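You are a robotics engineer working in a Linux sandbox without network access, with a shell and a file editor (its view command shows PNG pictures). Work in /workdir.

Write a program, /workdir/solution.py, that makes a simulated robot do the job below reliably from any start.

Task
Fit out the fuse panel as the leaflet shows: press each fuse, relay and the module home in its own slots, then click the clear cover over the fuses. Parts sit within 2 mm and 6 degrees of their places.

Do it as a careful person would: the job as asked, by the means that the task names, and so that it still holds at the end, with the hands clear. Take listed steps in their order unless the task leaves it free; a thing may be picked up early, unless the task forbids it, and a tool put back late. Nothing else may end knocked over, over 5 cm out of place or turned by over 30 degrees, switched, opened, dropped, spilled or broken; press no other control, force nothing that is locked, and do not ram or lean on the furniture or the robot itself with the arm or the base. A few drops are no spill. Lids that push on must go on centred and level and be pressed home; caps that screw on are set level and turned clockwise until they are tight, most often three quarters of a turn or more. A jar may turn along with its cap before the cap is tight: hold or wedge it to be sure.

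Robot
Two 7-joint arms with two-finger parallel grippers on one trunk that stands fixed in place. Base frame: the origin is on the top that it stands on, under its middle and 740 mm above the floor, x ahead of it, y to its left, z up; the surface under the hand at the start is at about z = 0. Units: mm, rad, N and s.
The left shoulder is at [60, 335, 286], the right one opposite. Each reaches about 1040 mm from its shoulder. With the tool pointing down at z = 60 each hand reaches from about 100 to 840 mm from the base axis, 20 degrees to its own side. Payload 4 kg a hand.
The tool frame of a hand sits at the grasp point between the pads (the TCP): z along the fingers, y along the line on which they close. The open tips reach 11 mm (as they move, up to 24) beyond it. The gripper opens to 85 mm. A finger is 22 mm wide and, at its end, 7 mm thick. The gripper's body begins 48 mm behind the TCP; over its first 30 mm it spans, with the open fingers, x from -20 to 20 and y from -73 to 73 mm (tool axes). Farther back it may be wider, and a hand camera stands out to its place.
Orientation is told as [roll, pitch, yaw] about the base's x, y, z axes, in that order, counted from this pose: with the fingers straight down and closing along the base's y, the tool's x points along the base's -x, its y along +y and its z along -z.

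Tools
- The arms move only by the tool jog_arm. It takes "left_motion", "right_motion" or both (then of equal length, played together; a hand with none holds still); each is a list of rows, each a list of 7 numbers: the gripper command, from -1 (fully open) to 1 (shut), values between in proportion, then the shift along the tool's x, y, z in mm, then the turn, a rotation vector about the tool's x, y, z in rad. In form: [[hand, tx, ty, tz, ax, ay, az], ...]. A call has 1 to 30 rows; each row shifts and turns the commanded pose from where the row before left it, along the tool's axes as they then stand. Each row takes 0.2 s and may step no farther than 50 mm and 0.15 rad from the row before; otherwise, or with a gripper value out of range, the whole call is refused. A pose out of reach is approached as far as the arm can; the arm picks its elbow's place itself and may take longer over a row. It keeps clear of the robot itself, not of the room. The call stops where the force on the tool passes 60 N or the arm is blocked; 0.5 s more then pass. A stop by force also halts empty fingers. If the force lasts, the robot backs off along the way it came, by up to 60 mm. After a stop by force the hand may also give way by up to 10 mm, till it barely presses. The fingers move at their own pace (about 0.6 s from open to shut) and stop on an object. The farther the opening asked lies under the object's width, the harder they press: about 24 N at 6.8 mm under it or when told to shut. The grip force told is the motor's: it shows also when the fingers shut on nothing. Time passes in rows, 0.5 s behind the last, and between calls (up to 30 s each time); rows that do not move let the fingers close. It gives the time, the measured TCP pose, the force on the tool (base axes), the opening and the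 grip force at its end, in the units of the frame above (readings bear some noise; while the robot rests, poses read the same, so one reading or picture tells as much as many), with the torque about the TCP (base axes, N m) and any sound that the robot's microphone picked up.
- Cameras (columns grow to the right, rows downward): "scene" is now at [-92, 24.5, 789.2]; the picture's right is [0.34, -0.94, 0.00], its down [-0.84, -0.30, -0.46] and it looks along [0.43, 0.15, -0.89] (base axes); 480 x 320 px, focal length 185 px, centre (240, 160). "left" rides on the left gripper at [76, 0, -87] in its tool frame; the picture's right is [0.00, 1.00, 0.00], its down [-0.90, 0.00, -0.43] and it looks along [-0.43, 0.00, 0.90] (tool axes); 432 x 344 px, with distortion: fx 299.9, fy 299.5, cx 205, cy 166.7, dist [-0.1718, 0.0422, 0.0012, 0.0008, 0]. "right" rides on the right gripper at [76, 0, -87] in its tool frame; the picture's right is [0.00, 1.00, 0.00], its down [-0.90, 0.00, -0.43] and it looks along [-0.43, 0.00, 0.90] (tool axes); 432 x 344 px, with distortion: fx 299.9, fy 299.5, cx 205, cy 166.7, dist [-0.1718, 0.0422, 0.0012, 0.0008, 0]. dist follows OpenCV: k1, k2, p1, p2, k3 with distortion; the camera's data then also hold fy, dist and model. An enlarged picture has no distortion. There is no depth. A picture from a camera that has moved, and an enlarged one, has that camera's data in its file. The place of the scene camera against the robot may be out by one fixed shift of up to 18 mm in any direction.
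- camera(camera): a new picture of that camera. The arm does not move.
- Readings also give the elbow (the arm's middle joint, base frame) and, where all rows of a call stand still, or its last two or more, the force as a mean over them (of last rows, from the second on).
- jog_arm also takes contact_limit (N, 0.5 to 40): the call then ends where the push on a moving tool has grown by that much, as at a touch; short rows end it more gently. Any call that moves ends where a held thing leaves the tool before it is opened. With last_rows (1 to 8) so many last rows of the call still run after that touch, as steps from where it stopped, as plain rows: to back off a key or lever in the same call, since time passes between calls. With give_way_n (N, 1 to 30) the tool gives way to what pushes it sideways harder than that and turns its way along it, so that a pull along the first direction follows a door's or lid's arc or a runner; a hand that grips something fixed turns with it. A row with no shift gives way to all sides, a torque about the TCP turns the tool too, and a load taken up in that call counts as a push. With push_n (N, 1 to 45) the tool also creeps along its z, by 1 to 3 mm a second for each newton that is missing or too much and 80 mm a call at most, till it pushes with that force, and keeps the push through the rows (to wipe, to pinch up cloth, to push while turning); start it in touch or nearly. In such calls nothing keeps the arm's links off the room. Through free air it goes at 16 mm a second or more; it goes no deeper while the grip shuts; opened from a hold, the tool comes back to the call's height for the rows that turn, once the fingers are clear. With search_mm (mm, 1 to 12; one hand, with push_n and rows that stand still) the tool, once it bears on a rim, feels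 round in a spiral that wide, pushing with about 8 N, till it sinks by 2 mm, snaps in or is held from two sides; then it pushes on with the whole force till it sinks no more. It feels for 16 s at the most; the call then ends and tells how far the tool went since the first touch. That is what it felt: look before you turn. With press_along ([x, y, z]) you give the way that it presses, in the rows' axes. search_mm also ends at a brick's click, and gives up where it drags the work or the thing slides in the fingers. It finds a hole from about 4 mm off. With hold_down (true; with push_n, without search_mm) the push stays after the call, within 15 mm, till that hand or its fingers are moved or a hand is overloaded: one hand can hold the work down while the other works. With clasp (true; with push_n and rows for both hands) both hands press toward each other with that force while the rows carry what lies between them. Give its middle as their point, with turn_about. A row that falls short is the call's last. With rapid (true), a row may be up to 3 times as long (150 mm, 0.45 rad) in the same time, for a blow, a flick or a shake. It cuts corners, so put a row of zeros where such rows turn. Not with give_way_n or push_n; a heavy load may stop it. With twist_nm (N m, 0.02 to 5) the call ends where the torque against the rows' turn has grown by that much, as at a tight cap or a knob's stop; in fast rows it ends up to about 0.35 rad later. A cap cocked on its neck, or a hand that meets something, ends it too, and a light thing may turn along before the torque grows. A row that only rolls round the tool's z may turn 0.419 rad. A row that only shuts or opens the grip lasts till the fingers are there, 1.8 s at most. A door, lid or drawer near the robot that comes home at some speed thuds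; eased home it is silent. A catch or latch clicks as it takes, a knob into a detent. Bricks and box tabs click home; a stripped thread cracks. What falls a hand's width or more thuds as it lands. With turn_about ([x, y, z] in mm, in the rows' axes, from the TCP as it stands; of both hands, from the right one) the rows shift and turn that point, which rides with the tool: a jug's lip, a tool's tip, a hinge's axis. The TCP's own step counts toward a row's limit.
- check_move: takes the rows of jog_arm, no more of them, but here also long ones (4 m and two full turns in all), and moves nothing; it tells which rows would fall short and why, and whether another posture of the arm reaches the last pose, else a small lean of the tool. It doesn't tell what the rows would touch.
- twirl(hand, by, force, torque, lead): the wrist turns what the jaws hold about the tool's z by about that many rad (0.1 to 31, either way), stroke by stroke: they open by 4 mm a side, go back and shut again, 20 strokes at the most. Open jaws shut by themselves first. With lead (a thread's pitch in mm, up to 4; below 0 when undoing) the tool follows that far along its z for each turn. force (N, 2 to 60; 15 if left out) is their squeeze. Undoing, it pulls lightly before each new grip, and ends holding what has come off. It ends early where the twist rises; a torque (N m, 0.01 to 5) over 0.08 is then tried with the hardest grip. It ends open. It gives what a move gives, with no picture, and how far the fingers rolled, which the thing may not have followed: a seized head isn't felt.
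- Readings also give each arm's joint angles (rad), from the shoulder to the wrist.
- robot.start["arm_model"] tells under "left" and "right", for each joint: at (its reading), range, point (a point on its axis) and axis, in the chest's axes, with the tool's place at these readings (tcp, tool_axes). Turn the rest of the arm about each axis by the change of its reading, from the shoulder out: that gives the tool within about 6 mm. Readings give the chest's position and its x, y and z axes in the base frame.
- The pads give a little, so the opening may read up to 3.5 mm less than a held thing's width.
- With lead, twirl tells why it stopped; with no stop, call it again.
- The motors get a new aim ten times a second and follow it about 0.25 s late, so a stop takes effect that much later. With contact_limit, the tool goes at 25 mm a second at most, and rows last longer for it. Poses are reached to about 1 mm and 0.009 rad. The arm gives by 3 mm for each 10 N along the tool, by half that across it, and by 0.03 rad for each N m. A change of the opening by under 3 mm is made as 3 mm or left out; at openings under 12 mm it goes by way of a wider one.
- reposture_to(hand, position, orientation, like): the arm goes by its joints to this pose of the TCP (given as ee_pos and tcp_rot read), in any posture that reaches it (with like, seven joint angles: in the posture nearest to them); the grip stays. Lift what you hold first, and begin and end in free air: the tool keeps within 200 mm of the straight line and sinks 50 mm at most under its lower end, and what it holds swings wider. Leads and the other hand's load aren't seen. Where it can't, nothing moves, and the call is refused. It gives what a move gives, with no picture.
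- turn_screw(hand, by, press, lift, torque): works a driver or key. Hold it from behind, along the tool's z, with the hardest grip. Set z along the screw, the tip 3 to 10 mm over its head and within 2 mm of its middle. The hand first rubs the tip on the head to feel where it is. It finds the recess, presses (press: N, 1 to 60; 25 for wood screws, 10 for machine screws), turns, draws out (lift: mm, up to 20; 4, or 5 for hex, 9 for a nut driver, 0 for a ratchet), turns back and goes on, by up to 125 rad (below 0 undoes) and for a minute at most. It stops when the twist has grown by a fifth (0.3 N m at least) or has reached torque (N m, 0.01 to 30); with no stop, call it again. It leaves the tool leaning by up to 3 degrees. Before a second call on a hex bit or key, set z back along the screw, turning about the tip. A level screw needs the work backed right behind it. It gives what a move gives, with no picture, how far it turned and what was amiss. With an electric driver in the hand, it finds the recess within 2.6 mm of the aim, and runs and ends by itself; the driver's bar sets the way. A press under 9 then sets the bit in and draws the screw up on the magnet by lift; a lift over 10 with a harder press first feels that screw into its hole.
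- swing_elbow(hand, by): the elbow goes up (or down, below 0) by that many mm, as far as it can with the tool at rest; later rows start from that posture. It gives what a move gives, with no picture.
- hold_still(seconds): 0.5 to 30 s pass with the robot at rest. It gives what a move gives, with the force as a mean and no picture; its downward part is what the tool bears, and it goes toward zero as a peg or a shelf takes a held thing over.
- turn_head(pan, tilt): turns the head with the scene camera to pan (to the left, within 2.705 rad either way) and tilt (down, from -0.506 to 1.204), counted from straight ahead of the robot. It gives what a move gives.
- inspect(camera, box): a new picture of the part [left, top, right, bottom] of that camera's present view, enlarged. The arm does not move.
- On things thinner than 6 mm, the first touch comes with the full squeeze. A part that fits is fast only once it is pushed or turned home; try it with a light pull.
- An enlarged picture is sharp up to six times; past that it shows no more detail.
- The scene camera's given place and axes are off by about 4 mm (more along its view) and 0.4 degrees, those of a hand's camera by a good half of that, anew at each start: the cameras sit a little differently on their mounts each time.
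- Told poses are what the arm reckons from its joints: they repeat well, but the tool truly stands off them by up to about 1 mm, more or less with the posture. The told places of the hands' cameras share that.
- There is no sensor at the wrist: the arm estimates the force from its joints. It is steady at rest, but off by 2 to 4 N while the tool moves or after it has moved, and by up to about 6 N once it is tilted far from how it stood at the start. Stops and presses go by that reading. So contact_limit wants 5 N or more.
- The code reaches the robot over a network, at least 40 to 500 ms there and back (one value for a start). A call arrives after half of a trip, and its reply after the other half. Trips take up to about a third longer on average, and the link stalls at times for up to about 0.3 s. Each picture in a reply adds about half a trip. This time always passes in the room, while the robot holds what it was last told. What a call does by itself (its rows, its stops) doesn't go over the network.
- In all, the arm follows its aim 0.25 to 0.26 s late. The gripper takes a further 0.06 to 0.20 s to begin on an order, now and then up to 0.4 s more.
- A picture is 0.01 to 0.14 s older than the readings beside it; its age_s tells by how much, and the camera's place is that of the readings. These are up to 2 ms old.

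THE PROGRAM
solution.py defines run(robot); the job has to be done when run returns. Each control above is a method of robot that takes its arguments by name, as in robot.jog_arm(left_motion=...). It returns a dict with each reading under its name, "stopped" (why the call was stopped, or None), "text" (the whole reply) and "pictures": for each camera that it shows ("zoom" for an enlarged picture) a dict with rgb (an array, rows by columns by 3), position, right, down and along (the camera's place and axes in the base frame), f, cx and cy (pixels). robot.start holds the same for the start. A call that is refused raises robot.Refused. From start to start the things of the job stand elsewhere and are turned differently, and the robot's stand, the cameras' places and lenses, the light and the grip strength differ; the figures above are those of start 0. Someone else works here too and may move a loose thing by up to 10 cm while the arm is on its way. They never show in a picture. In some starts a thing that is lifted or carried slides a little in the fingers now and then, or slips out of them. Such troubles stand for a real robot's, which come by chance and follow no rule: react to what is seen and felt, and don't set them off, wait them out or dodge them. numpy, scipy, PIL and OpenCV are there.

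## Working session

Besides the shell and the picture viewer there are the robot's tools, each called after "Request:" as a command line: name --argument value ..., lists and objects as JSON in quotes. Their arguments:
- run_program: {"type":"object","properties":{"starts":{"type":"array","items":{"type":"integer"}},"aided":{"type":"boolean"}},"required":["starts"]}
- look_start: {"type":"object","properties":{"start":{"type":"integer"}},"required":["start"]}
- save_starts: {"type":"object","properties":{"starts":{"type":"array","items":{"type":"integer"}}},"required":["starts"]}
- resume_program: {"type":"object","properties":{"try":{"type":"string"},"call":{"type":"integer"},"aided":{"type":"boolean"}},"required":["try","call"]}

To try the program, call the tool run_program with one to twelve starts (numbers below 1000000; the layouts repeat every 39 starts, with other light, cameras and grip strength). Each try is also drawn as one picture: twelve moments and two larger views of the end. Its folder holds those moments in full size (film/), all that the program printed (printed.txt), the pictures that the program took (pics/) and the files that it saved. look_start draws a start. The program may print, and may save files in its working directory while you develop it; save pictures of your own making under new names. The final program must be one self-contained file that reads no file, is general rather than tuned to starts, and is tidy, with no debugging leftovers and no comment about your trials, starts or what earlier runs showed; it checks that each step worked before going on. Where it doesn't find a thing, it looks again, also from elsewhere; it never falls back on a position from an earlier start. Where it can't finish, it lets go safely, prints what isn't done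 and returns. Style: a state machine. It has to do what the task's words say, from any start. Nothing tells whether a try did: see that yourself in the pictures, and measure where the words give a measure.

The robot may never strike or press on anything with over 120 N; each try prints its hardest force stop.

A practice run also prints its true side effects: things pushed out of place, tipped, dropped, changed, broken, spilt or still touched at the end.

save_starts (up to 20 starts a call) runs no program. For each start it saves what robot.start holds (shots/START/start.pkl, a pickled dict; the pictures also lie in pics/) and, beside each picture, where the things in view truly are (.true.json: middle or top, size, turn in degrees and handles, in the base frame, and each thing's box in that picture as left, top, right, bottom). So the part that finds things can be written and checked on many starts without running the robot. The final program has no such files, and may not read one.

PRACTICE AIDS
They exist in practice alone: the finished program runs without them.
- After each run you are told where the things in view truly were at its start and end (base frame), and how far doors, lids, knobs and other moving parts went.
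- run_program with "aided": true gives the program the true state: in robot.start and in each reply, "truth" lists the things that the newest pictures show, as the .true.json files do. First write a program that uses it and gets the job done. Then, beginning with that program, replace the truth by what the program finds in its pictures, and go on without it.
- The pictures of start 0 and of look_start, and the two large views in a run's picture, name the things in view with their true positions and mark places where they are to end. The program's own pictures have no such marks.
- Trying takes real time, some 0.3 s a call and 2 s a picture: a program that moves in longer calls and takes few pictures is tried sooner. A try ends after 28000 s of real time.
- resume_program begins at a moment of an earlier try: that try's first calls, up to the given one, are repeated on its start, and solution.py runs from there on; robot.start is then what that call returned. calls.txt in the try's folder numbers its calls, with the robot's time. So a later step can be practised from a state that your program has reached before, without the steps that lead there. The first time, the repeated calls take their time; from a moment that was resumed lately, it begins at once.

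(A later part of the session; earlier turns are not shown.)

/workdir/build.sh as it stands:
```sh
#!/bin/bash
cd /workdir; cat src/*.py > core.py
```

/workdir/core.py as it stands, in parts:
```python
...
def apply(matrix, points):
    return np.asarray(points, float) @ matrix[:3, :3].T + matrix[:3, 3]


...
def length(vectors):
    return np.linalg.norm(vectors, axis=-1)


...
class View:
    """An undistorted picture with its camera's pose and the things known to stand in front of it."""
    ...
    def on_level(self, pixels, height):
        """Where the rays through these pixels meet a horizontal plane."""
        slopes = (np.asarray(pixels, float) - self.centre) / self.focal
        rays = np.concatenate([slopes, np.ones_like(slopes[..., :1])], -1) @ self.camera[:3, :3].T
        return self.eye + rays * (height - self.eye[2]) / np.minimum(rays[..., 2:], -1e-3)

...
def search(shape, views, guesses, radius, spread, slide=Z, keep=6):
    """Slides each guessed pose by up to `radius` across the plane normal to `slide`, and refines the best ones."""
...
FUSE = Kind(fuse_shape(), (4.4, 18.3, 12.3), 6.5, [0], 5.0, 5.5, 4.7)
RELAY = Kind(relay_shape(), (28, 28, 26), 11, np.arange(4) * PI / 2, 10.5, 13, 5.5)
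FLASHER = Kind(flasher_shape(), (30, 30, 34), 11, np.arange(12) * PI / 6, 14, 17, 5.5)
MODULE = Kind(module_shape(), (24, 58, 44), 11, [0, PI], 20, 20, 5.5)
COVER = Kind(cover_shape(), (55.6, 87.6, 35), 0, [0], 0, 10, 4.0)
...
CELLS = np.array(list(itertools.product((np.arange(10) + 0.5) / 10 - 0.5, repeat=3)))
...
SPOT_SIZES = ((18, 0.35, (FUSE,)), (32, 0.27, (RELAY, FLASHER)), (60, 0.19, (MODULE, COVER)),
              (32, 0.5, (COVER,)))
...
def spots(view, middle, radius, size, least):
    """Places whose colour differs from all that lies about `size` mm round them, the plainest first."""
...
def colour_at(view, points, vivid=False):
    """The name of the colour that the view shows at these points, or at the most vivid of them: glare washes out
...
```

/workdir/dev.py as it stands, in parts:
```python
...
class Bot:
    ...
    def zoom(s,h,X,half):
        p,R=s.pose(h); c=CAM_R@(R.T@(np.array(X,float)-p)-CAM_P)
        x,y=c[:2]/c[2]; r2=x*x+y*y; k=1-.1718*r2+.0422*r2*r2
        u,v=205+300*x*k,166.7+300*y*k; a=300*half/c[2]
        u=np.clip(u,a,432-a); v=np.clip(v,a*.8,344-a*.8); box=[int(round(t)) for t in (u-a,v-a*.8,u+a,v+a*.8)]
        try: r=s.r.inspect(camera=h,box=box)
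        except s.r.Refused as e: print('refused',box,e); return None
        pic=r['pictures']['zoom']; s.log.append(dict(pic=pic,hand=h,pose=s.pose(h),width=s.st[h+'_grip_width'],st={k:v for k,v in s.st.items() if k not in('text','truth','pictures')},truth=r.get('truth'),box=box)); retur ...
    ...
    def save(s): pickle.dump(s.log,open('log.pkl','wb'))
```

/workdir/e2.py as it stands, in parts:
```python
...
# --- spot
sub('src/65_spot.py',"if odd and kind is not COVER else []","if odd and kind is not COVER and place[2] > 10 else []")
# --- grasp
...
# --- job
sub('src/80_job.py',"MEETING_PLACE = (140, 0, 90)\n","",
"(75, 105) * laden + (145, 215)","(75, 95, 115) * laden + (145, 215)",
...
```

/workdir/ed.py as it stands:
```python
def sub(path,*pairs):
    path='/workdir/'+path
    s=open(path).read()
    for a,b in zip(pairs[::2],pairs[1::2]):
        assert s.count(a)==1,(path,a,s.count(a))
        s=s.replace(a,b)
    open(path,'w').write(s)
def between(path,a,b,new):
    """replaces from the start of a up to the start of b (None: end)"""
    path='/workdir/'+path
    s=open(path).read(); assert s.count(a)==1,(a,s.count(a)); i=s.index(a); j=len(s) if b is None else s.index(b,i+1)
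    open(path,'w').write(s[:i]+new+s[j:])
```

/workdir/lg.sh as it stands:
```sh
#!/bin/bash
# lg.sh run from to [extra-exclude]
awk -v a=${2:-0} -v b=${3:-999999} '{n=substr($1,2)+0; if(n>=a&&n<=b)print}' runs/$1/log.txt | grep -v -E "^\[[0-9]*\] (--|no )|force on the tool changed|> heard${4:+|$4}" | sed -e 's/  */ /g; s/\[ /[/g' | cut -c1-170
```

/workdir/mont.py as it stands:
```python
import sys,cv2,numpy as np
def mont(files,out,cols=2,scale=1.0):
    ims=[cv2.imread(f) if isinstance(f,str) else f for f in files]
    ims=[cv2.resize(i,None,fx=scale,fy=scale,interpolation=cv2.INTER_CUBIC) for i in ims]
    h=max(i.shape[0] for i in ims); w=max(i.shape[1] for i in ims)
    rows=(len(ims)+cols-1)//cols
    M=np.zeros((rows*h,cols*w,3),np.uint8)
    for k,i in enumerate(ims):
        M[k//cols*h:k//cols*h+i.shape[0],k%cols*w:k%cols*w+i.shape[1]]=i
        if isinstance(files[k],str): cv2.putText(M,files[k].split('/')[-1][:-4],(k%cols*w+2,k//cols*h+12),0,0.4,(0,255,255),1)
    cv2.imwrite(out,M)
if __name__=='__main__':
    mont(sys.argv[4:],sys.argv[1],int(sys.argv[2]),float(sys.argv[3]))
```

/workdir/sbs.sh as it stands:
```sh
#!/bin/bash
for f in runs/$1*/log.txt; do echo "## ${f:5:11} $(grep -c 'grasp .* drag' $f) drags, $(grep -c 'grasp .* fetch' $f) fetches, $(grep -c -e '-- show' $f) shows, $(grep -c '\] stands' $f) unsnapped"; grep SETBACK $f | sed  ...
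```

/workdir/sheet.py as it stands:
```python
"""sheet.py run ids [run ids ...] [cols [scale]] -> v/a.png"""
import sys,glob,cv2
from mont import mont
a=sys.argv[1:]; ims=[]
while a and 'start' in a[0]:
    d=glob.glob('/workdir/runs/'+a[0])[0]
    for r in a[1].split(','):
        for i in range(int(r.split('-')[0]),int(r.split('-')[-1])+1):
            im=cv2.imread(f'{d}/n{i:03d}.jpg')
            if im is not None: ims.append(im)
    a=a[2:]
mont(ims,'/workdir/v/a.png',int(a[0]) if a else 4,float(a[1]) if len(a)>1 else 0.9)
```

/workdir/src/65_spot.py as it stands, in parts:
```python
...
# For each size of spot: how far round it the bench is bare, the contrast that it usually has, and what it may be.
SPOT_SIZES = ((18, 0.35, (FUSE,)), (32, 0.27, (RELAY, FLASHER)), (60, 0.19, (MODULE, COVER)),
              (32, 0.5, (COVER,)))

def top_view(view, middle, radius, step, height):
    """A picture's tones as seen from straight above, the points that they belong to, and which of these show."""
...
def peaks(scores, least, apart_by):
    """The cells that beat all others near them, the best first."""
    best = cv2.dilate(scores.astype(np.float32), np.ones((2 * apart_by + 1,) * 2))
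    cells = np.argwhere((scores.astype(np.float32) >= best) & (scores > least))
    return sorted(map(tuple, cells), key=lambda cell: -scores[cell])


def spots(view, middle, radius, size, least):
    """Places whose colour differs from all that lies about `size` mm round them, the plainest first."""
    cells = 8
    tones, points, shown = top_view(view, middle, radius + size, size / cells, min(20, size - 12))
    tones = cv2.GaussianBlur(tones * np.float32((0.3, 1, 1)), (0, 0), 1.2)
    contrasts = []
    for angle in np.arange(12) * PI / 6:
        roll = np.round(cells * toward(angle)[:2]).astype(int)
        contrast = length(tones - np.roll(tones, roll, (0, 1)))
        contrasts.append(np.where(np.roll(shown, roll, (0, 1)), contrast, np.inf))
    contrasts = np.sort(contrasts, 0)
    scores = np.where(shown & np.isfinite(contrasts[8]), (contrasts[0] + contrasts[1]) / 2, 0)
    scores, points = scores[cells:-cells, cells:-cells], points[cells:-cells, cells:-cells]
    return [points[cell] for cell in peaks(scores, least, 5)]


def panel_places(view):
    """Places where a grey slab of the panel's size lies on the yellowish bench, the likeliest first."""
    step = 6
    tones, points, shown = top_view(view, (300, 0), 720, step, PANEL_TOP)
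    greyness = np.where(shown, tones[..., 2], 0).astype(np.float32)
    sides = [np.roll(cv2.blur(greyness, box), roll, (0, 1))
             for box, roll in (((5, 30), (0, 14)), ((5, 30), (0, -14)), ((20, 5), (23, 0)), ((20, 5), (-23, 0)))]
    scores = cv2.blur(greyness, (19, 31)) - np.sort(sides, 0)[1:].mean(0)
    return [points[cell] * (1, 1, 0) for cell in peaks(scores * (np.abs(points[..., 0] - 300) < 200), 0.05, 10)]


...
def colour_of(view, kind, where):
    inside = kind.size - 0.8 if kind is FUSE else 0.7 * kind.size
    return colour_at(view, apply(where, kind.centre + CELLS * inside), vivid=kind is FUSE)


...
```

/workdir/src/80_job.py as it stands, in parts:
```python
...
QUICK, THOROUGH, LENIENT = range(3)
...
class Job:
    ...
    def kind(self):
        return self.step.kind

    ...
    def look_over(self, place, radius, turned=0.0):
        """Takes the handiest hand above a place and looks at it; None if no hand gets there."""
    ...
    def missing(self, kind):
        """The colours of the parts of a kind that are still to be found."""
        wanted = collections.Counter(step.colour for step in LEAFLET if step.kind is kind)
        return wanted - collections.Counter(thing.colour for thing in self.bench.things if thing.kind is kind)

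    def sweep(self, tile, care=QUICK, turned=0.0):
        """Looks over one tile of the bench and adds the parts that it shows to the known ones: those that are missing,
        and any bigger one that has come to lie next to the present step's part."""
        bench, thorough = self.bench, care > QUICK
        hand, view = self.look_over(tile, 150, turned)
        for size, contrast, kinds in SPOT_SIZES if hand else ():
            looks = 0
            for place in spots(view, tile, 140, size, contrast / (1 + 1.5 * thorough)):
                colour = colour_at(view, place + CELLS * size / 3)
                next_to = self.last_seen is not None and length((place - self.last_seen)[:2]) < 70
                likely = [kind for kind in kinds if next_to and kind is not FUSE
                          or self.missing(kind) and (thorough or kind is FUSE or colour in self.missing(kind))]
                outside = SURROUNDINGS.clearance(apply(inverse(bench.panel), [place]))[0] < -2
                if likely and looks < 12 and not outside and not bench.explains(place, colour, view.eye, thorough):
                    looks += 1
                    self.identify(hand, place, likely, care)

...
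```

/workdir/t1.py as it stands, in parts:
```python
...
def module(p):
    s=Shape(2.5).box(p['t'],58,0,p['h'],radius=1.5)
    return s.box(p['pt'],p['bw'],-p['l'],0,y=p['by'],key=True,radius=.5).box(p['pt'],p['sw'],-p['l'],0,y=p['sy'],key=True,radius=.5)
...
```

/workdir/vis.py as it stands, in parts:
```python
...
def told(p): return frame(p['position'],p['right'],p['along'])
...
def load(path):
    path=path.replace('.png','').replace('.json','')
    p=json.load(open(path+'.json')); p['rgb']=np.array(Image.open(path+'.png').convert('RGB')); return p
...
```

Request:
run_program --starts '[65,24,104,53,51,100]' --aided true

```text
start 65: the program ran to its end; ended at 1243 s after 844 calls; force stops 0; side effects: none; picture: runs/042_start65/film.png
truly, at the start (base frame, mm): red fuse middle [302.0, 41.0, 2.0], turned 123.0 degrees; orange fuse middle [52.0, 154.0, 2.0], turned -45.0 degrees; green fuse middle [295.0, 158.0, 5.0], turned 178.0 degrees; black relay middle [378.0, 39.0, 14.0], turned 67.0 degrees; blue relay middle [120.0, 55.0, 14.0], turned 63.0 degrees; black relay middle [120.0, -175.0, 14.0], turned 94.0 degrees; flasher relay middle [331.0, -191.0, 15.0], turned -50.0 degrees; ignition module middle [358.0, 118.0, 12.0], turned 157.0 degrees; fuse cover middle [337.0, 286.0, 18.0], turned -113.0 degrees; fuse panel leaflet middle [542.0, 27.0, 133.0], turned -87.0 degrees; ignition holder middle [327.0, -102.0, 7.0], turned -90.0 degrees; input shaft middle [392.0, -375.0, 59.0], turned -90.0 degrees; output shaft middle [392.0, -429.0, 59.0], turned -90.0 degrees; relay holder middle [214.0, -112.0, 7.0], turned -90.0 degrees; red banded input gear middle [262.0, -302.0, 10.0], turned -90.0 degrees; fuse holder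 middle [218.0, 283.0, 7.0], turned -90.0 degrees
truly, at the end (base frame, mm): red fuse middle [210.0, 160.0, 32.0], turned -90.0 degrees; orange fuse middle [210.0, 133.0, 32.0], turned 90.0 degrees; blue fuse middle [184.0, 133.0, 32.0], turned 90.0 degrees; black relay middle [257.0, 160.0, 30.0], turned -90.0 degrees; blue relay middle [257.0, 114.0, 30.0], turned -90.0 degrees; black relay middle [257.0, 68.0, 30.0], turned -90.0 degrees; flasher relay middle [257.0, 18.0, 34.0], turned -91.0 degrees; ignition module middle [199.0, 32.0, 39.0], turned -90.0 degrees; fuse cover middle [195.0, 133.0, 40.0], turned 90.0 degrees; output shaft middle [392.0, -429.0, 59.0], turned -90.0 degrees; large knurled nut middle [382.0, -517.0, 8.0], turned 180.0 degrees; input shaft middle [392.0, -375.0, 59.0], turned -90.0 degrees; ball bearing middle [297.0, -447.0, 5.0], turned -90.0 degrees; ball bearing middle [222.0, -447.0, 5.0], turned -90.0 degrees; gearbox leaflet middle [580.0, -592.0, 133.0], turned -90.0 degrees; shaft block middle [392.0, -402.0, 12.0], turned -90.0 degrees
The fuse panel is fitted out.

start 24: the program ran to its end; ended at 1066 s after 833 calls; force stops 0; side effects: none; picture: runs/042_start24/film.png
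truly, at the start (base frame, mm): red fuse middle [380.0, 568.0, 2.0], turned 159.0 degrees; yellow fuse middle [451.0, 373.0, 2.0], turned -26.0 degrees; blue fuse middle [316.0, 628.0, 2.0], turned 120.0 degrees; purple fuse middle [402.0, 439.0, 2.0], turned -9.0 degrees; black relay middle [414.0, 54.0, 14.0], turned 123.0 degrees; blue relay middle [373.0, 474.0, 14.0], turned -96.0 degrees; black relay middle [299.0, 45.0, 14.0], turned 144.0 degrees; flasher relay middle [190.0, 348.0, 15.0], turned 85.0 degrees; ignition module middle [382.0, 345.0, 12.0], turned -92.0 degrees; fuse cover middle [449.0, 275.0, 18.0], turned 86.0 degrees; ignition holder middle [377.0, 148.0, 7.0], turned -90.0 degrees; red banded input gear middle [312.0, -52.0, 10.0], turned -90.0 degrees; input shaft middle [442.0, -125.0, 59.0], turned -90.0 degrees; relay holder middle [264.0, 138.0, 7.0], turned -90.0 degrees; yellow banded input gear middle [357.0, -117.0, 10.0], turned -90.0 degrees; output shaft middle [442.0, -179.0, 59.0], turned -90.0 degrees
truly, at the end (base frame, mm): red fuse middle [260.0, 410.0, 32.0], turned 90.0 degrees; orange fuse middle [260.0, 383.0, 32.0], turned 90.0 degrees; yellow fuse middle [234.0, 410.0, 32.0], turned 90.0 degrees; blue fuse middle [234.0, 383.0, 32.0], turned 90.0 degrees; purple fuse middle [234.0, 356.0, 32.0], turned 90.0 degrees; black relay middle [307.0, 318.0, 30.0], turned -91.0 degrees; blue relay middle [307.0, 364.0, 30.0], turned -90.0 degrees; black relay middle [307.0, 410.0, 30.0], turned -90.0 degrees; flasher relay middle [307.0, 268.0, 34.0], turned -90.0 degrees; ignition module middle [249.0, 282.0, 39.0], turned -90.0 degrees; fuse cover middle [245.0, 383.0, 40.0], turned -90.0 degrees; fuse holder middle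 [268.0, 533.0, 7.0], turned -90.0 degrees; yellow banded output gear middle [272.0, -612.0, 10.0], turned -90.0 degrees; blue banded output gear middle [267.0, -507.0, 10.0], turned -90.0 degrees; white banded output gear middle [372.0, -517.0, 10.0], turned -90.0 degrees; bearing plate middle [462.0, -536.0, 6.0], turned -90.0 degrees
The fuse panel is fitted out.

start 104: the program ran to its end; ended at 2102 s after 1228 calls; force stops 0; side effects: none; picture: runs/042_start104/film.png
truly, at the start (base frame, mm): black relay middle [378.0, 39.0, 14.0], turned 67.0 degrees; blue relay middle [120.0, 55.0, 14.0], turned 63.0 degrees; black relay middle [120.0, -175.0, 14.0], turned 94.0 degrees; flasher relay middle [331.0, -191.0, 15.0], turned -50.0 degrees; ignition module middle [358.0, 118.0, 12.0], turned 157.0 degrees; fuse cover middle [337.0, 286.0, 18.0], turned -113.0 degrees; fuse panel leaflet middle [542.0, 27.0, 133.0], turned -87.0 degrees; ignition holder middle [327.0, -102.0, 7.0], turned -90.0 degrees; relay holder middle [214.0, -112.0, 7.0], turned -90.0 degrees; input shaft middle [392.0, -375.0, 59.0], turned -90.0 degrees; fuse holder middle [218.0, 283.0, 7.0], turned -90.0 degrees; red banded input gear middle [262.0, -302.0, 10.0], turned -90.0 degrees; output shaft middle [392.0, -429.0, 59.0], turned -90.0 degrees; yellow banded input gear middle [307.0, -367.0, 10.0], turned -90.0 degrees; shaft block middle [392.0, -402.0, 12.0], turned -90.0 degrees
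truly, at the end (base frame, mm): red fuse middle [210.0, 160.0, 32.0], turned 90.0 degrees; orange fuse middle [210.0, 133.0, 32.0], turned 90.0 degrees; green fuse middle [210.0, 106.0, 32.0], turned 90.0 degrees; black relay middle [257.0, 160.0, 30.0], turned -90.0 degrees; blue relay middle [257.0, 114.0, 30.0], turned -90.0 degrees; black relay middle [257.0, 68.0, 30.0], turned -90.0 degrees; flasher relay middle [257.0, 18.0, 34.0], turned -91.0 degrees; ignition module middle [199.0, 32.0, 39.0], turned -90.0 degrees; fuse cover middle [195.0, 133.0, 40.0], turned 90.0 degrees; output shaft middle [392.0, -429.0, 59.0], turned -90.0 degrees; large knurled nut middle [382.0, -517.0, 8.0], turned 180.0 degrees; input shaft middle [392.0, -375.0, 59.0], turned -90.0 degrees; ball bearing middle [297.0, -447.0, 5.0], turned -90.0 degrees; ball bearing middle [222.0, -447.0, 5.0], turned -90.0 degrees; gearbox leaflet middle [580.0, -592.0, 133.0], turned -90.0 degrees; shaft block middle [392.0, -402.0, 12.0], turned -90.0 degrees
The fuse panel is fitted out.

start 53: the program ran to its end; ended at 1140 s after 735 calls; force stops 0; side effects: none; picture: runs/042_start53/film.png
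truly, at the start (base frame, mm): red fuse middle [395.0, 453.0, 2.0], turned 115.0 degrees; orange fuse middle [466.0, 290.0, 2.0], turned 121.0 degrees; green fuse middle [485.0, 224.0, 2.0], turned -10.0 degrees; blue fuse middle [246.0, 92.0, 18.0], turned 90.0 degrees; black relay middle [174.0, -184.0, 14.0], turned -169.0 degrees; blue relay middle [430.0, 33.0, 14.0], turned 37.0 degrees; black relay middle [381.0, 157.0, 14.0], turned 143.0 degrees; flasher relay middle [372.0, 65.0, 15.0], turned -176.0 degrees; ignition module middle [461.0, 149.0, 12.0], turned 99.0 degrees; fuse cover middle [390.0, 266.0, 18.0], turned 45.0 degrees; ignition holder middle [377.0, -52.0, 7.0], turned -90.0 degrees; relay holder middle [264.0, -62.0, 7.0], turned -90.0 degrees; fuse panel leaflet middle [623.0, 168.0, 133.0], turned -94.0 degrees; fuse holder middle [268.0, 333.0, 7.0], turned -90.0 degrees; red scrap tray middle [265.0, 855.0, 13.0], turned -90.0 degrees; red banded input gear middle [312.0, -252.0, 10.0], turned -90.0 degrees
truly, at the end (base frame, mm): red fuse middle [260.0, 210.0, 32.0], turned 90.0 degrees; orange fuse middle [260.0, 183.0, 32.0], turned 90.0 degrees; yellow fuse middle [234.0, 210.0, 32.0], turned 90.0 degrees; black relay middle [307.0, 210.0, 30.0], turned -91.0 degrees; blue relay middle [307.0, 164.0, 30.0], turned -90.0 degrees; black relay middle [307.0, 118.0, 30.0], turned -90.0 degrees; flasher relay middle [307.0, 68.0, 34.0], turned -90.0 degrees; ignition module middle [249.0, 82.0, 39.0], turned -90.0 degrees; fuse cover middle [245.0, 183.0, 40.0], turned -90.0 degrees; output shaft middle [442.0, -379.0, 59.0], turned -90.0 degrees; blue banded output gear middle [267.0, -707.0, 10.0], turned -90.0 degrees; large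 knurled nut middle [432.0, -467.0, 8.0], turned 180.0 degrees; white banded output gear middle [372.0, -717.0, 10.0], turned -90.0 degrees; ball bearing middle [347.0, -397.0, 5.0], turned -90.0 degrees; ball bearing middle [272.0, -397.0, 5.0], turned -90.0 degrees; input shaft middle [442.0, -325.0, 59.0], turned -90.0 degrees
The fuse panel is fitted out.

start 51: the program ran to its end; ended at 3313 s after 1957 calls; force stops 0; side effects: none; picture: runs/042_start51/film.png
truly, at the start (base frame, mm): red fuse middle [360.0, 403.0, 2.0], turned -168.0 degrees; orange fuse middle [307.0, 234.0, 2.0], turned 170.0 degrees; blue fuse middle [291.0, 73.0, 6.0], turned 100.0 degrees; purple fuse middle [324.0, 288.0, 2.0], turned 171.0 degrees; black relay middle [360.0, 103.0, 14.0], turned 163.0 degrees; blue relay middle [65.0, -102.0, 14.0], turned -110.0 degrees; black relay middle [129.0, -108.0, 14.0], turned 1.0 degrees; flasher relay middle [314.0, 195.0, 15.0], turned -25.0 degrees; ignition module middle [396.0, 179.0, 12.0], turned 132.0 degrees; fuse panel leaflet middle [545.0, 110.0, 133.0], turned -89.0 degrees; ignition holder middle [327.0, -2.0, 7.0], turned -90.0 degrees; fuse holder middle [218.0, 383.0, 7.0], turned -90.0 degrees; relay holder middle [214.0, -12.0, 7.0], turned -90.0 degrees; red banded input gear middle [262.0, -202.0, 10.0], turned -90.0 degrees; input shaft middle [392.0, -275.0, 59.0], turned -90.0 degrees
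truly, at the end (base frame, mm): red fuse middle [210.0, 260.0, 32.0], turned -90.0 degrees; orange fuse middle [210.0, 233.0, 32.0], turned 90.0 degrees; blue fuse middle [184.0, 233.0, 32.0], turned -90.0 degrees; purple fuse middle [184.0, 206.0, 32.0], turned 90.0 degrees; black relay middle [257.0, 168.0, 30.0], turned -90.0 degrees; blue relay middle [257.0, 214.0, 30.0], turned -90.0 degrees; black relay middle [257.0, 260.0, 30.0], turned -89.0 degrees; flasher relay middle [257.0, 118.0, 34.0], turned -89.0 degrees; ignition module middle [199.0, 132.0, 39.0], turned -90.0 degrees; fuse cover middle [195.0, 233.0, 40.0], turned 90.0 degrees; white banded output gear middle [322.0, -667.0, 10.0], turned -90.0 degrees; blue banded output gear middle [217.0, -657.0, 10.0], turned -90.0 degrees; bearing plate middle [412.0, -686.0, 6.0], turned -90.0 degrees; large knurled nut middle [382.0, -417.0, 8.0], turned 180.0 degrees; output shaft middle [392.0, -329.0, 59.0], turned -90.0 degrees; gearbox leaflet middle [581.0, -492.0, 133.0], turned -90.0 degrees
The fuse panel is fitted out.

start 100: the program ran to its end; ended at 965 s after 738 calls; force stops 0; side effects: none; picture: runs/042_start100/film.png
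truly, at the start (base frame, mm): red fuse middle [467.0, 541.0, 2.0], turned 172.0 degrees; orange fuse middle [382.0, 430.0, 2.0], turned 74.0 degrees; green fuse middle [391.0, 494.0, 2.0], turned -63.0 degrees; yellow fuse middle [421.0, 420.0, 2.0], turned 74.0 degrees; black relay middle [173.0, 20.0, 14.0], turned 116.0 degrees; blue relay middle [455.0, 163.0, 14.0], turned 61.0 degrees; black relay middle [457.0, 68.0, 14.0], turned 17.0 degrees; flasher relay middle [382.0, 41.0, 15.0], turned 3.0 degrees; ignition module middle [157.0, 154.0, 12.0], turned 107.0 degrees; fuse cover middle [410.0, 279.0, 18.0], turned -28.0 degrees; fuse panel leaflet middle [598.0, 313.0, 133.0], turned -89.0 degrees; ignition holder middle [377.0, 148.0, 7.0], turned -90.0 degrees; input shaft middle [442.0, -125.0, 59.0], turned -90.0 degrees; fuse holder middle [268.0, 533.0, 7.0], turned -90.0 degrees; relay holder middle [264.0, 138.0, 7.0], turned -90.0 degrees; red banded input gear middle [312.0, -52.0, 10.0], turned -90.0 degrees
truly, at the end (base frame, mm): red fuse middle [260.0, 410.0, 32.0], turned 90.0 degrees; orange fuse middle [260.0, 383.0, 32.0], turned 90.0 degrees; green fuse middle [260.0, 356.0, 32.0], turned 90.0 degrees; yellow fuse middle [234.0, 410.0, 32.0], turned 90.0 degrees; black relay middle [307.0, 410.0, 30.0], turned -90.0 degrees; blue relay middle [307.0, 364.0, 30.0], turned -90.0 degrees; black relay middle [307.0, 318.0, 30.0], turned -90.0 degrees; flasher relay middle [307.0, 268.0, 34.0], turned -90.0 degrees; ignition module middle [249.0, 282.0, 39.0], turned -90.0 degrees; fuse cover middle [245.0, 383.0, 40.0], turned 90.0 degrees; fuse holder middle [268.0, 533.0, 7.0], turned -90.0 degrees; yellow banded output gear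 middle [272.0, -612.0, 10.0], turned -90.0 degrees; blue banded output gear middle [267.0, -507.0, 10.0], turned -90.0 degrees; white banded output gear middle [372.0, -517.0, 10.0], turned -90.0 degrees; bearing plate middle [462.0, -536.0, 6.0], turned -90.0 degrees
The fuse panel is fitted out.
```

```bash
cd /workdir; ./sbs.sh 042 | uniq -f1 -c | cut -c1-130 | head -50; cat > ov.sh <<'E'
#!/bin/bash
grep '=====\|SETBACK\|grasp \|\] drag' runs/$1/log.txt | grep -v -e '] -- ' | cut -c1-100 | awk '{printf "%s | ", $0} END{print ""}' | sed 's/===== /\n/g; s/ ([A-Z 0-9]*)//g; s/ [0-9.]* [0-9.]* [0-9.]* |/ |/g' | cut -c1-220
E
chmod +x ov.sh; ./ov.sh 042_start51; ./ov.sh 042_start104
```

```text
      1 ## 042_start10 0 drags, 2 fetches, 3 shows, 0 unsnapped
      1 ## 042_start10 3 drags, 6 fetches, 4 shows, 0 unsnapped
      1 [109] red fuse pick the part is no longer there
      1 [310] yellow fuse hand_over the left DROP@11
      1 [442] blue fuse plug the part sits badly in the fingers
      1 [469] blue fuse hand_over the left DROP@23
      1 [590] purple fuse plug the left DROP@12
      1 [638] purple fuse put_down the left DROP@19
      1 [904] ignition module plug the left DROP@10
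      1 [1039] ignition module measure the part can't be made out in the fingers
      1 [1179] fuse cover show the left DROP@9
      1 ## 042_start24 0 drags, 5 fetches, 1 shows, 0 unsnapped
      1 ## 042_start51 8 drags, 8 fetches, 3 shows, 1 unsnapped
      1 [98] red fuse pick the part did not come up with the hand
      1 [136] red fuse plug the right DROP@8
      1 [211] red fuse hand_over the left DROP@16
      1 [731] blue fuse plug the right DROP@6
      1 [821] purple fuse plug the right DROP@16
      1 [1061] ignition module plug the right DROP@17
      1 [1488] ignition module seek the part is nowhere to be seen
      1 ## 042_start53 0 drags, 2 fetches, 1 shows, 0 unsnapped
      1 [149] orange fuse hand_over the other hand did not shut on the part
      1 ## 042_start65 2 drags, 3 fetches, 3 shows, 1 unsnapped
      1 [116] red fuse pick the part did not come up with the hand
      1 [136] red fuse put_down the left DROP@15
      1 [653] ignition module pick the part did not come up with the hand
[86] 
red fuse | [89] grasp left offer 1 | [98] SETBACK red fuse pick the part did not come up with the hand | [100] 
red fuse | [108] grasp left offer 1 | [136] SETBACK red fuse plug the right hand did not get where it was sent (stopped in row 8 | [138] 
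red fuse | [151] grasp left drag 9.3 | [157] drag [-24.75  24.75   0.  ] | [160] 
red fuse | [174] grasp right fetch 5.37 | [191] 
red fuse | [200] grasp left offer 1 | [211] SETBACK red fuse hand_over the left hand did not get where it was sent (stopped in r | [213] 
red fuse | [224] grasp right drag 9 | [228] 
red fuse | [229] grasp right drag 9 | [235] drag [13.86  5.74  0.  ] | [238] 
red fuse | [248] grasp right drag 9 | [252] 
red fuse | [253] grasp right drag 9 | [259] drag [-15.   0.   0.] | [262] 
red fuse | [273] grasp right drag 9 | [279] drag [-80.   0.   0.] | [282] 
red fuse | [291] grasp right drag 9 | [297] drag [-50.   0.   0.] | [300] 
red fuse | [309] grasp right fetch 5.37 | [325] 
red fuse | [335] grasp left offer 1 | [381] 
orange fuse | [382] grasp right drag 9.3 | [388] drag [20.  0.  0.] | [391] 
orange fuse | [400] grasp right fetch 5.37 | [416] 
orange fuse | [425] grasp left offer 1 | [471] 
green fuse | [472] grasp right offer 1 | [517] 
yellow fuse | [604] grasp right fetch 6.27 | [621] 
yellow fuse | [630] grasp left offer 1 | [675] 
blue fuse | [676] grasp right fetch 7.27 | [692] 
blue fuse | [702] grasp left offer 1 | [731] SETBACK blue fuse plug the right hand did not get where it was sent (stopped in row 6 | [733] 
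blue fuse | [742] grasp left offer 1 | [787] 
purple fuse | [792] grasp left offer 1 | [821] SETBACK purple fuse plug the right hand did not get where it was sent (stopped in row | [823] 
purple fuse | [828] grasp right offer 1 | [873] 
black relay | [874] grasp left offer 1 | [919] 
blue relay | [923] grasp left offer 1 | [984] 
black relay | [985] grasp right offer 1 | [1031] 
ignition module | [1032] grasp left offer 1 | [1061] SETBACK ignition module plug the right hand did not get where it was sent (stopped in row 17  | [1063] 
ignition module | [1488] SETBACK ignition module seek the part is nowhere to be seen | [1490] 
ignition module | [1726] grasp right fetch 7.06 | [1733] 
ignition module | [1734] grasp right fetch 7.96 | [1750] 
ignition module | [1771] grasp right offer 1 | [1816] 
flasher relay | [1817] grasp left fetch 7.1 | [1833] 
flasher relay | [1840] grasp right offer 1 | [1912] 
fuse cover | [1913] grasp left plug 1.2 | 
[80] 
red fuse | [81] grasp right fetch 6.37 | [97] 
red fuse | [106] grasp left offer 1 | [109] SETBACK red fuse pick the part is no longer there | [111] 
red fuse | [120] grasp left offer 1 | [166] 
orange fuse | [167] grasp right offer 1 | [212] 
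green fuse | [215] grasp right drag 9.3 | [222] drag [31.82 31.82  0.  ] | [225] 
green fuse | [235] grasp right offer 1 | [280] 
yellow fuse | [283] grasp right drag 9 | [289] drag [27.72 11.48  0.  ] | [292] 
yellow fuse | [299] grasp left offer 1 | [310] SETBACK yellow fuse hand_over the left hand did not get where it was sent (stopped in | [312] 
yellow fuse | [321] grasp right fetch 5.37 | [337] 
yellow fuse | [346] grasp left offer 1 | [392] 
blue fuse | [393] grasp right offer 1 | [442] SETBACK blue fuse plug the part sits badly in the fingers | [450] 
blue fuse | [458] grasp left offer 1 | [469] SETBACK blue fuse hand_over the left hand did not get where it was sent (stopped in r | [471] 
blue fuse | [476] grasp left drag 9 | [482] drag [-32.34  13.39   0.  ] | [485] 
blue fuse | [492] grasp left fetch 7.17 | [508] 
blue fuse | [516] grasp left offer 1 | [561] 
purple fuse | [562] grasp right offer 1 | [590] SETBACK purple fuse plug the left hand did not get where it was sent (stopped in row  | [592] 
purple fuse | [599] grasp right fetch 8.37 | [615] 
purple fuse | [626] grasp left fetch 5.37 | [638] SETBACK purple fuse put_down the left hand did not get where it was sent (stopped in  | [640] 
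purple fuse | [647] grasp right fetch 8.69 | [664] 
purple fuse | [673] grasp left offer 1 | [718] 
black relay | [719] grasp right offer 1 | [764] 
blue relay | [768] grasp right offer 1 | [813] 
black relay | [814] grasp left offer 1 | [859] 
ignition module | [860] grasp right offer 1 | [904] SETBACK ignition module plug the left hand did not get where it was sent (stopped in row 10 (l | [906] 
ignition module | [1016] grasp right offer 1 | [1039] SETBACK ignition module measure the part can't be made out in the fingers | [1051] 
ignition module | [1071] grasp right offer 1 | [1118] 
flasher relay | [1119] grasp left offer 1 | [1165] 
fuse cover | [1168] grasp left plug 0 | [1179] SETBACK fuse cover show the left hand did not get where it was sent (stopped in row 9 (left h | [1181] 
fuse cover | [1188] grasp right plug 0 | 
```

```bash
cd /workdir && ./lg.sh 042_start51 1063 1740 'xx' | grep 'module\|above\|grasp' | cut -c1-150 | awk '{ if ($0 ~ /s=0\.[5-9]/ || $0 !~ /s=0/) print }' | head -30; echo; ./lg.sh 042_start104 906 1075 'xx' | grep 'module\|above\|grasp\|held' | cut -c1-150 | awk '{ if ($0 ~ /s=0\.[5-9]/ || $0 !~ /s=0/ || $0 ~ /held/) print }' | head -30
```

```text
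[1063] ===== ignition module
[1488] SETBACK ignition module seek the part is nowhere to be seen
[1490] ===== ignition module
[1722] FOUND module orange [24.22 0.84 228. ] p=-0.10 [168. 59. 16.] #613 s=0.56 k=0.78 [155.18 43.58 6.75 -36.71 53.03 28.22]
[1726] grasp right fetch 7.06 58.0 70.0 0.32
[1729] above #615 s=0.84 k=0.00 [-11.23 -7.44 4.59 -5.61 3.7 175.64]
[1733] ===== ignition module
[1734] grasp right fetch 7.96 58.0 70.0 0.35
[1737] above #616 s=0.82 k=0.62 [-0.66 0.33 0.38 -1.5 -0.42 179.48]

[906] ===== ignition module
[1012] FOUND module orange [171.43 0.04 161. ] p=0.01 [331. -41. 20.] #247 s=0.78 k=0.54 [333.05 -21.6 8.75 52.08 52.34 -80.05]
[1016] grasp right offer 1 58.0 70.0 0.32
[1019] above #251 s=0.69 k=0.46 [2.82 0.44 2.39 -0.02 0.87 0.71]
[1028] held right orange [20. 0.69 127. ] #252 s=0.62 k=0.73 [-0.01 -0.04 -0.12 0.12 7.73 0.22]
[1033] held right orange [20.43 0.67 141. ] #255 s=0.60 k=0.67 [-0.81 0.03 -0.11 -0.12 -6.66 0.28]
[1039] held left orange/grey [157.5 0.05 174. ] #257 s=0.17 k=0.22 [-0.02 0.54 0.01 -0.06 -1. 179.93]
[1039] SETBACK ignition module measure the part can't be made out in the fingers
[1040] > stopped in row 1 (left hand): the held thing left the tool; the commanded pose is now the measured one
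[1051] ===== ignition module
[1067] FOUND module orange [47.14 0.04 167. ] p=-0.25 [375. 47. 14.] #264 s=0.80 k=0.63 [356.86 33.68 12.46 -32.37 87.68 28.54]
[1071] grasp right offer 1 58.0 70.0 0.32
[1075] above #266 s=0.72 k=0.51 [3.85 -0.32 2.29 0.74 -0.91 1.36]
```

```bash
cd /workdir && ./lg.sh 042_start51 1063 1730 'xx' | grep '\[1[5-8][0-9]\. [4-7][0-9]\. ' | cut -c1-130 | head -24; ./lg.sh 042_start104 906 1013 'xx' | grep '\[3[1-5][0-9]\. -[2-5][0-9]\. ' | cut -c1-130 | head; python sheet.py 042_start51 613,615,616 3 0.9; cp v/a.png v/b.png;  python sheet.py 042_start104 247,251,252,255,257,264 3 0.9; python -c "
from PIL import Image
a,b=Image.open('v/a.png'),Image.open('v/b.png'); c=Image.new('RGB',(a.width,a.height+b.height)); c.paste(b,(0,0)); c.paste(a,(0,b.height)); c.save('v/a.png')"
```

```text
[1722] FOUND module orange [24.22 0.84 228. ] p=-0.10 [168. 59. 16.] #613 s=0.56 k=0.78 [155.18 43.58 6.75 -36.71 53.03 28.22]
[1012] FOUND module orange [171.43 0.04 161. ] p=0.01 [331. -41. 20.] #247 s=0.78 k=0.54 [333.05 -21.6 8.75 52.08 52.34 -80.05]
```

View /workdir/v/a.png

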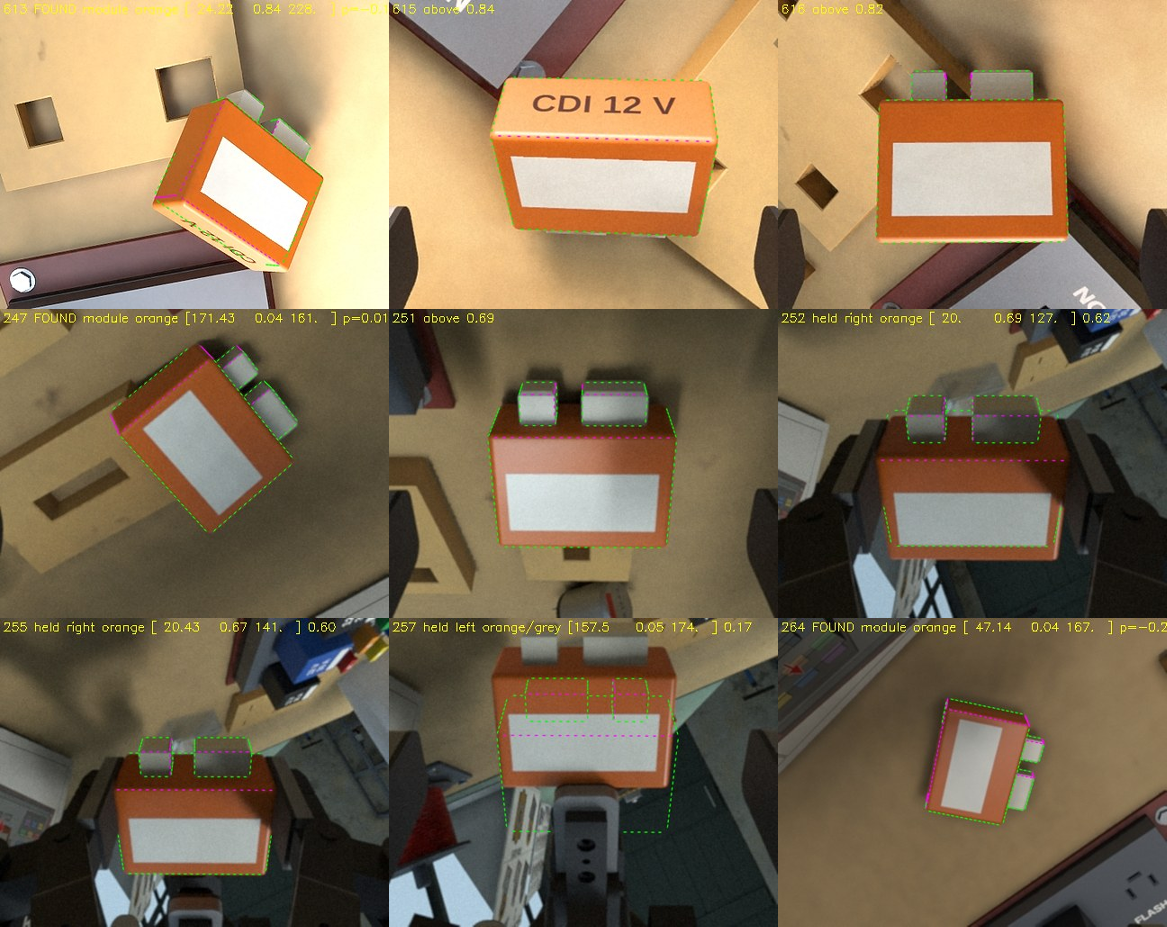

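```bash
cd /workdir && cat > sp.py <<'E'
from vis import *
import glob,sys
run,x,y,z,lo=sys.argv[1],*map(float,sys.argv[2:5]),int(sys.argv[5])
T=np.array([x,y,z]); n=0; ims=[]
for f in sorted(glob.glob(f'runs/{run}/pics/*zoom.json'))[lo:]:
    p=json.load(open(f)); cam=told(p)
    if cam[2,3]<250 or p['f']>900: continue
    mid=View({**p,'rgb':np.zeros((344,432,3))},cam); mid=mid.on_level((216,172),0)
    if np.abs(mid-T)[:2].max()>140: continue
    v=View(load(f),cam); out=[]
    for size,c,kinds in SPOT_SIZES[1:]:
        S=spots(v,mid,140,size,c/2.5); S2=spots(v,mid,140,size,c)
        out.append([(i,len(S2)>i,s.round()[:2].tolist(),colour_at(v,s+CELLS*size/3),colour_at(v,s+CELLS*size/3,True)) for i,s in enumerate(S) if length((s-T)[:2])<40])
    print(f[-14:],round(p['f']),mid.round(),out); n+=1
    if n>7: break
E
ls runs/042_start51/pics/*zoom.json | wc -l; python sp.py 042_start51 168 59 16 420;  ls runs/042_start104/pics/*zoom.json | wc -l; python sp.py 042_start104 331 -41 20 250
```

```text
807
1668_zoom.json 658 [161.  78.   0.] [[(0, False, [157.0, 34.0], 'grey', 'orange'), (1, False, [165.0, 94.0], 'grey', 'orange'), (3, False, [137.0, 70.0], 'orange', 'orange')], [], []]
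1669_zoom.json 888 [45. 45.  0.] [[], [], []]
1670_zoom.json 646 [237.  77.   0.] [[(2, False, [153.0, 41.0], 'grey', 'orange'), (3, False, [181.0, 93.0], 'grey', 'red')], [(0, True, [180.0, 95.0], 'grey', 'red')], [(2, False, [153.0, 41.0], 'grey', 'orange')]]
1672_zoom.json 657 [156.  80.   0.] [[(0, False, [156.0, 36.0], 'grey', 'orange'), (2, False, [180.0, 88.0], 'orange', 'red'), (4, False, [136.0, 68.0], 'orange', 'orange')], [], [(0, False, [156.0, 36.0], 'grey', 'orange')]]
1675_zoom.json 325 [219.  92.   0.] [[(4, False, [187.0, 88.0], 'red', 'red'), (6, False, [155.0, 40.0], 'grey', 'orange')], [(3, True, [169.0, 94.0], 'grey', 'orange'), (9, False, [176.0, 27.0], 'orange', 'orange')], [(4, False, [187.0, 88.0], 'red', 'red')]]
1678_zoom.json 621 [161.  83.   0.] [[(0, False, [185.0, 87.0], 'red', 'red')], [], [(0, False, [185.0, 87.0], 'red', 'red')]]
1679_zoom.json 864 [246.  75.   0.] [[], [], []]
1683_zoom.json 627 [177.  76.   0.] [[(1, False, [185.0, 88.0], 'red', 'red')], [], [(1, False, [185.0, 88.0], 'red', 'red')]]
345
/651_zoom.json 322 [244.  63.   0.] [[], [], []]
/675_zoom.json 319 [337. -12.   0.] [[(1, True, [345.0, -28.0], 'purple', 'purple')], [(2, True, [347.0, -24.0], 'grey', 'purple')], [(1, True, [345.0, -28.0], 'purple', 'purple')]]
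/678_zoom.json 608 [349. -35.   0.] [[(0, True, [345.0, -27.0], 'purple', 'purple')], [(1, True, [351.0, -25.0], 'grey', 'purple')], [(0, True, [345.0, -27.0], 'purple', 'purple')]]
/679_zoom.json 613 [342. -35.   0.] [[(0, True, [346.0, -27.0], 'purple', 'purple')], [(1, True, [352.0, -25.0], 'grey', 'purple')], [(0, True, [346.0, -27.0], 'purple', 'purple')]]
/701_zoom.json 322 [337. -15.   0.] [[], [], []]
/725_zoom.json 320 [335. -11.   0.] [[(1, True, [339.0, -7.0], 'purple', 'purple')], [], [(1, True, [339.0, -7.0], 'purple', 'purple')]]
/728_zoom.json 609 [333. -16.   0.] [[(0, True, [341.0, -8.0], 'purple', 'purple')], [(2, False, [336.0, -74.0], 'yellow', 'yellow')], [(0, True, [341.0, -8.0], 'purple', 'purple')]]
/973_zoom.json 321 [296.  18.   0.] [[(3, True, [328.0, -58.0], 'orange', 'orange')], [(1, True, [329.0, -55.0], 'orange', 'orange')], [(3, True, [328.0, -58.0], 'orange', 'orange')]]
```

```bash
cd /workdir && python - <<'E'
from ed import *
sub('src/65_spot.py',
'''def spots(view, middle, radius, size, least):
    """Places whose colour differs from all that lies about `size` mm round them, the plainest first."""''',
'''def spots(view, middle, radius, size, least, sides):
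    """Places whose colour differs from what lies about `size` mm round them, the plainest first. Of twelve sides,
    so many count as `sides` tells: those that differ least."""''',
"(contrasts[0] + contrasts[1]) / 2, 0)","contrasts[:sides].mean(0), 0)",
'''def panel_places(view):''',
'''def red_patches(view, middle, radius, least):
    """Places where a patch of the module's size is redder than the bench, the reddest first."""
    tones, points, shown = top_view(view, middle, radius + 25, 5, 20)
    redness = np.clip(tones[..., 1] - np.median(tones[..., 1]), 0, 0.4) * shown
    return [points[cell] for cell in peaks(cv2.blur(redness, (11, 11)), least, 8)]


def panel_places(view):''')
E
./build.sh; cat > sp2.py <<'E'
from vis import *
import glob,sys,re
def test(run,T,lo,hi,most):
    n=0
    for f in sorted(glob.glob(f'runs/{run}/pics/*zoom.json'),key=lambda f:int(f.split('/')[-1].split('_')[0]))[lo:hi]:
        p=json.load(open(f)); cam=told(p)
        if cam[2,3]<250 or p['f']>420: continue
        mid=View({**p,'rgb':np.zeros((344,432,3))},cam).on_level((216,172),0)
        if np.abs(mid-T)[:2].max()>125: continue
        v=View(load(f),cam)
        tones,points,shown=top_view(v,mid,165,5,20); R=cv2.blur(np.clip(tones[...,1]-np.median(tones[...,1]),0,0.4)*shown,(11,11))
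        P=[(round(float(R[c]),2),round(length((points[c]-T)[:2]))) for c in peaks(R,0.05,8)]
        print(run,P[:5],end=' ; '); n+=1
        if n>=most: break
    print()
for d in sorted(glob.glob('runs/037*')+glob.glob('runs/040*')+glob.glob('runs/042*')):
    m=re.search(r'FOUND module.*p=\S+ \[\s*(\S+)\s+(\S+)\s',open(d+'/log.txt').read())
    test(d[5:],np.array([float(m[1]),float(m[2]),0]),8,80,1)
test('042_start51',np.array([168,59,0]),400,900,4); test('042_start104',np.array([331,-41,0]),300,900,1)
E
python sp2.py
```

```text
037_start20 [(0.34, 5), (0.14, 151)] ; 
037_start21 [(0.28, 1)] ; 
037_start22 [(0.23, 5), (0.12, 200), (0.1, 128)] ; 
037_start23 [(0.3, 3), (0.13, 182), (0.1, 188), (0.1, 191), (0.1, 195)] ; 
037_start24 [(0.33, 6), (0.11, 160), (0.1, 173)] ; 
037_start25 [(0.3, 4), (0.07, 94)] ; 
037_start26 [(0.34, 4), (0.13, 109), (0.1, 192), (0.1, 120), (0.07, 195)] ; 
037_start27 [(0.36, 3), (0.14, 158), (0.06, 118), (0.06, 204)] ; 
037_start28 [(0.34, 1), (0.09, 121)] ; 
040_start24 [(0.33, 5), (0.12, 159), (0.1, 174)] ; 
040_start60 [(0.31, 2), (0.06, 145)] ; 
040_start62 [(0.33, 1), (0.11, 177), (0.1, 194), (0.1, 198), (0.1, 197)] ; 
040_start63 [(0.34, 4), (0.14, 177), (0.13, 149)] ; 
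040_start64 [(0.28, 5)] ; 
040_start65 [(0.3, 3), (0.13, 110), (0.09, 182), (0.08, 190), (0.08, 194)] ; 
040_start66 [(0.36, 2), (0.14, 173), (0.06, 118), (0.06, 205)] ; 
040_start67 [(0.33, 3), (0.08, 122), (0.06, 211)] ; 
042_start100 [(0.26, 5), (0.12, 103)] ; 
042_start104 [(0.32, 5), (0.12, 106), (0.07, 200), (0.07, 193), (0.07, 197)] ; 
042_start24 [(0.33, 5), (0.12, 159), (0.1, 174)] ; 
042_start51 [(0.34, 10), (0.18, 192), (0.12, 210), (0.07, 108), (0.07, 112)] ; 
042_start53 [(0.35, 3), (0.12, 210), (0.06, 107)] ; 
042_start65 [(0.29, 3), (0.12, 109), (0.08, 182), (0.07, 191), (0.07, 195)] ; 
042_start51 [(0.2, 8), (0.11, 150), (0.07, 243)] ; 042_start51 [(0.2, 5), (0.1, 155), (0.06, 244), (0.05, 169)] ; 042_start51 [(0.23, 20), (0.15, 236), (0.14, 249), (0.12, 240), (0.06, 104)] ; 042_start51 [(0.24, 3), (0.09, 199), (0.08, 244)] ; 
042_start104 [(0.19, 89), (0.1, 69), (0.06, 92), (0.06, 56)] ; 
```

```bash
cd /workdir && python - <<'E'
from ed import *
sub('src/65_spot.py',
'''SPOT_SIZES = ((18, 0.35, (FUSE,)), (32, 0.27, (RELAY, FLASHER)), (60, 0.19, (MODULE, COVER)),
              (32, 0.5, (COVER,)))''',
'''SPOT_SIZES = ((18, 0.35, (FUSE,)), (32, 0.27, (RELAY, FLASHER)), (60, 0.19, (COVER,)), (32, 0.5, (COVER,)))''',
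'''    inside = kind.size - 0.8 if kind is FUSE else 0.7 * kind.size
    return colour_at(view, apply(where, kind.centre + CELLS * inside), vivid=kind is FUSE)
''',
'''    inside = kind.size - 0.8 if kind is FUSE else (0.9 if kind is MODULE else 0.7) * kind.size
    colour = colour_at(view, apply(where, kind.centre + CELLS * inside), vivid=kind in (FUSE, MODULE))
    return "orange" if kind is MODULE and colour == "red" else colour
''')
between('src/80_job.py','''        bench, thorough = self.bench, care > QUICK
''','''                colour = colour_at(view, place + CELLS''',
'''        bench, thorough = self.bench, care > QUICK
        hand, view = self.look_over(tile, 150, turned)
        if not hand:
            return
        share, sides = 0.4 if thorough else 1, 6 if care == LENIENT else 2
        sightings = [(spots(view, tile, 140, size, share * contrast, sides), size, kinds)
                     for size, contrast, kinds in SPOT_SIZES]
        for places, size, kinds in [(red_patches(view, tile, 140, share * 0.16), 60, (MODULE,)), *sightings]:
            looks = 0
            for place in places:
''')
sub('src/80_job.py',
'''                likely = [kind for kind in kinds if next_to and kind is not FUSE
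                          or self.missing(kind) and (thorough or kind is FUSE or colour in self.missing(kind))]
''',
'''                likely = [kind for kind in kinds if next_to and kind is not FUSE or colour in self.missing(kind)
                          or self.missing(kind) and (thorough or kind in (FUSE, MODULE))]
''')
E
./build.sh; sed -n '/def sweep/,/def identify/p' src/80_job.py
```

```text
    def sweep(self, tile, care=QUICK, turned=0.0):
        """Looks over one tile of the bench and adds the parts that it shows to the known ones: those that are missing,
        and any bigger one that has come to lie next to the present step's part."""
        bench, thorough = self.bench, care > QUICK
        hand, view = self.look_over(tile, 150, turned)
        if not hand:
            return
        share, sides = 0.4 if thorough else 1, 6 if care == LENIENT else 2
        sightings = [(spots(view, tile, 140, size, share * contrast, sides), size, kinds)
                     for size, contrast, kinds in SPOT_SIZES]
        for places, size, kinds in [(red_patches(view, tile, 140, share * 0.16), 60, (MODULE,)), *sightings]:
            looks = 0
            for place in places:
                colour = colour_at(view, place + CELLS * size / 3)
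                next_to = self.last_seen is not None and length((place - self.last_seen)[:2]) < 70
                likely = [kind for kind in kinds if next_to and kind is not FUSE or colour in self.missing(kind)
                          or self.missing(kind) and (thorough or kind in (FUSE, MODULE))]
                outside = SURROUNDINGS.clearance(apply(inverse(bench.panel), [place]))[0] < -2
                if likely and looks < 12 and not outside and not bench.explains(place, colour, view.eye, thorough):
                    looks += 1
                    self.identify(hand, place, likely, care)

    def identify(self, hand, place, kinds, care):
```

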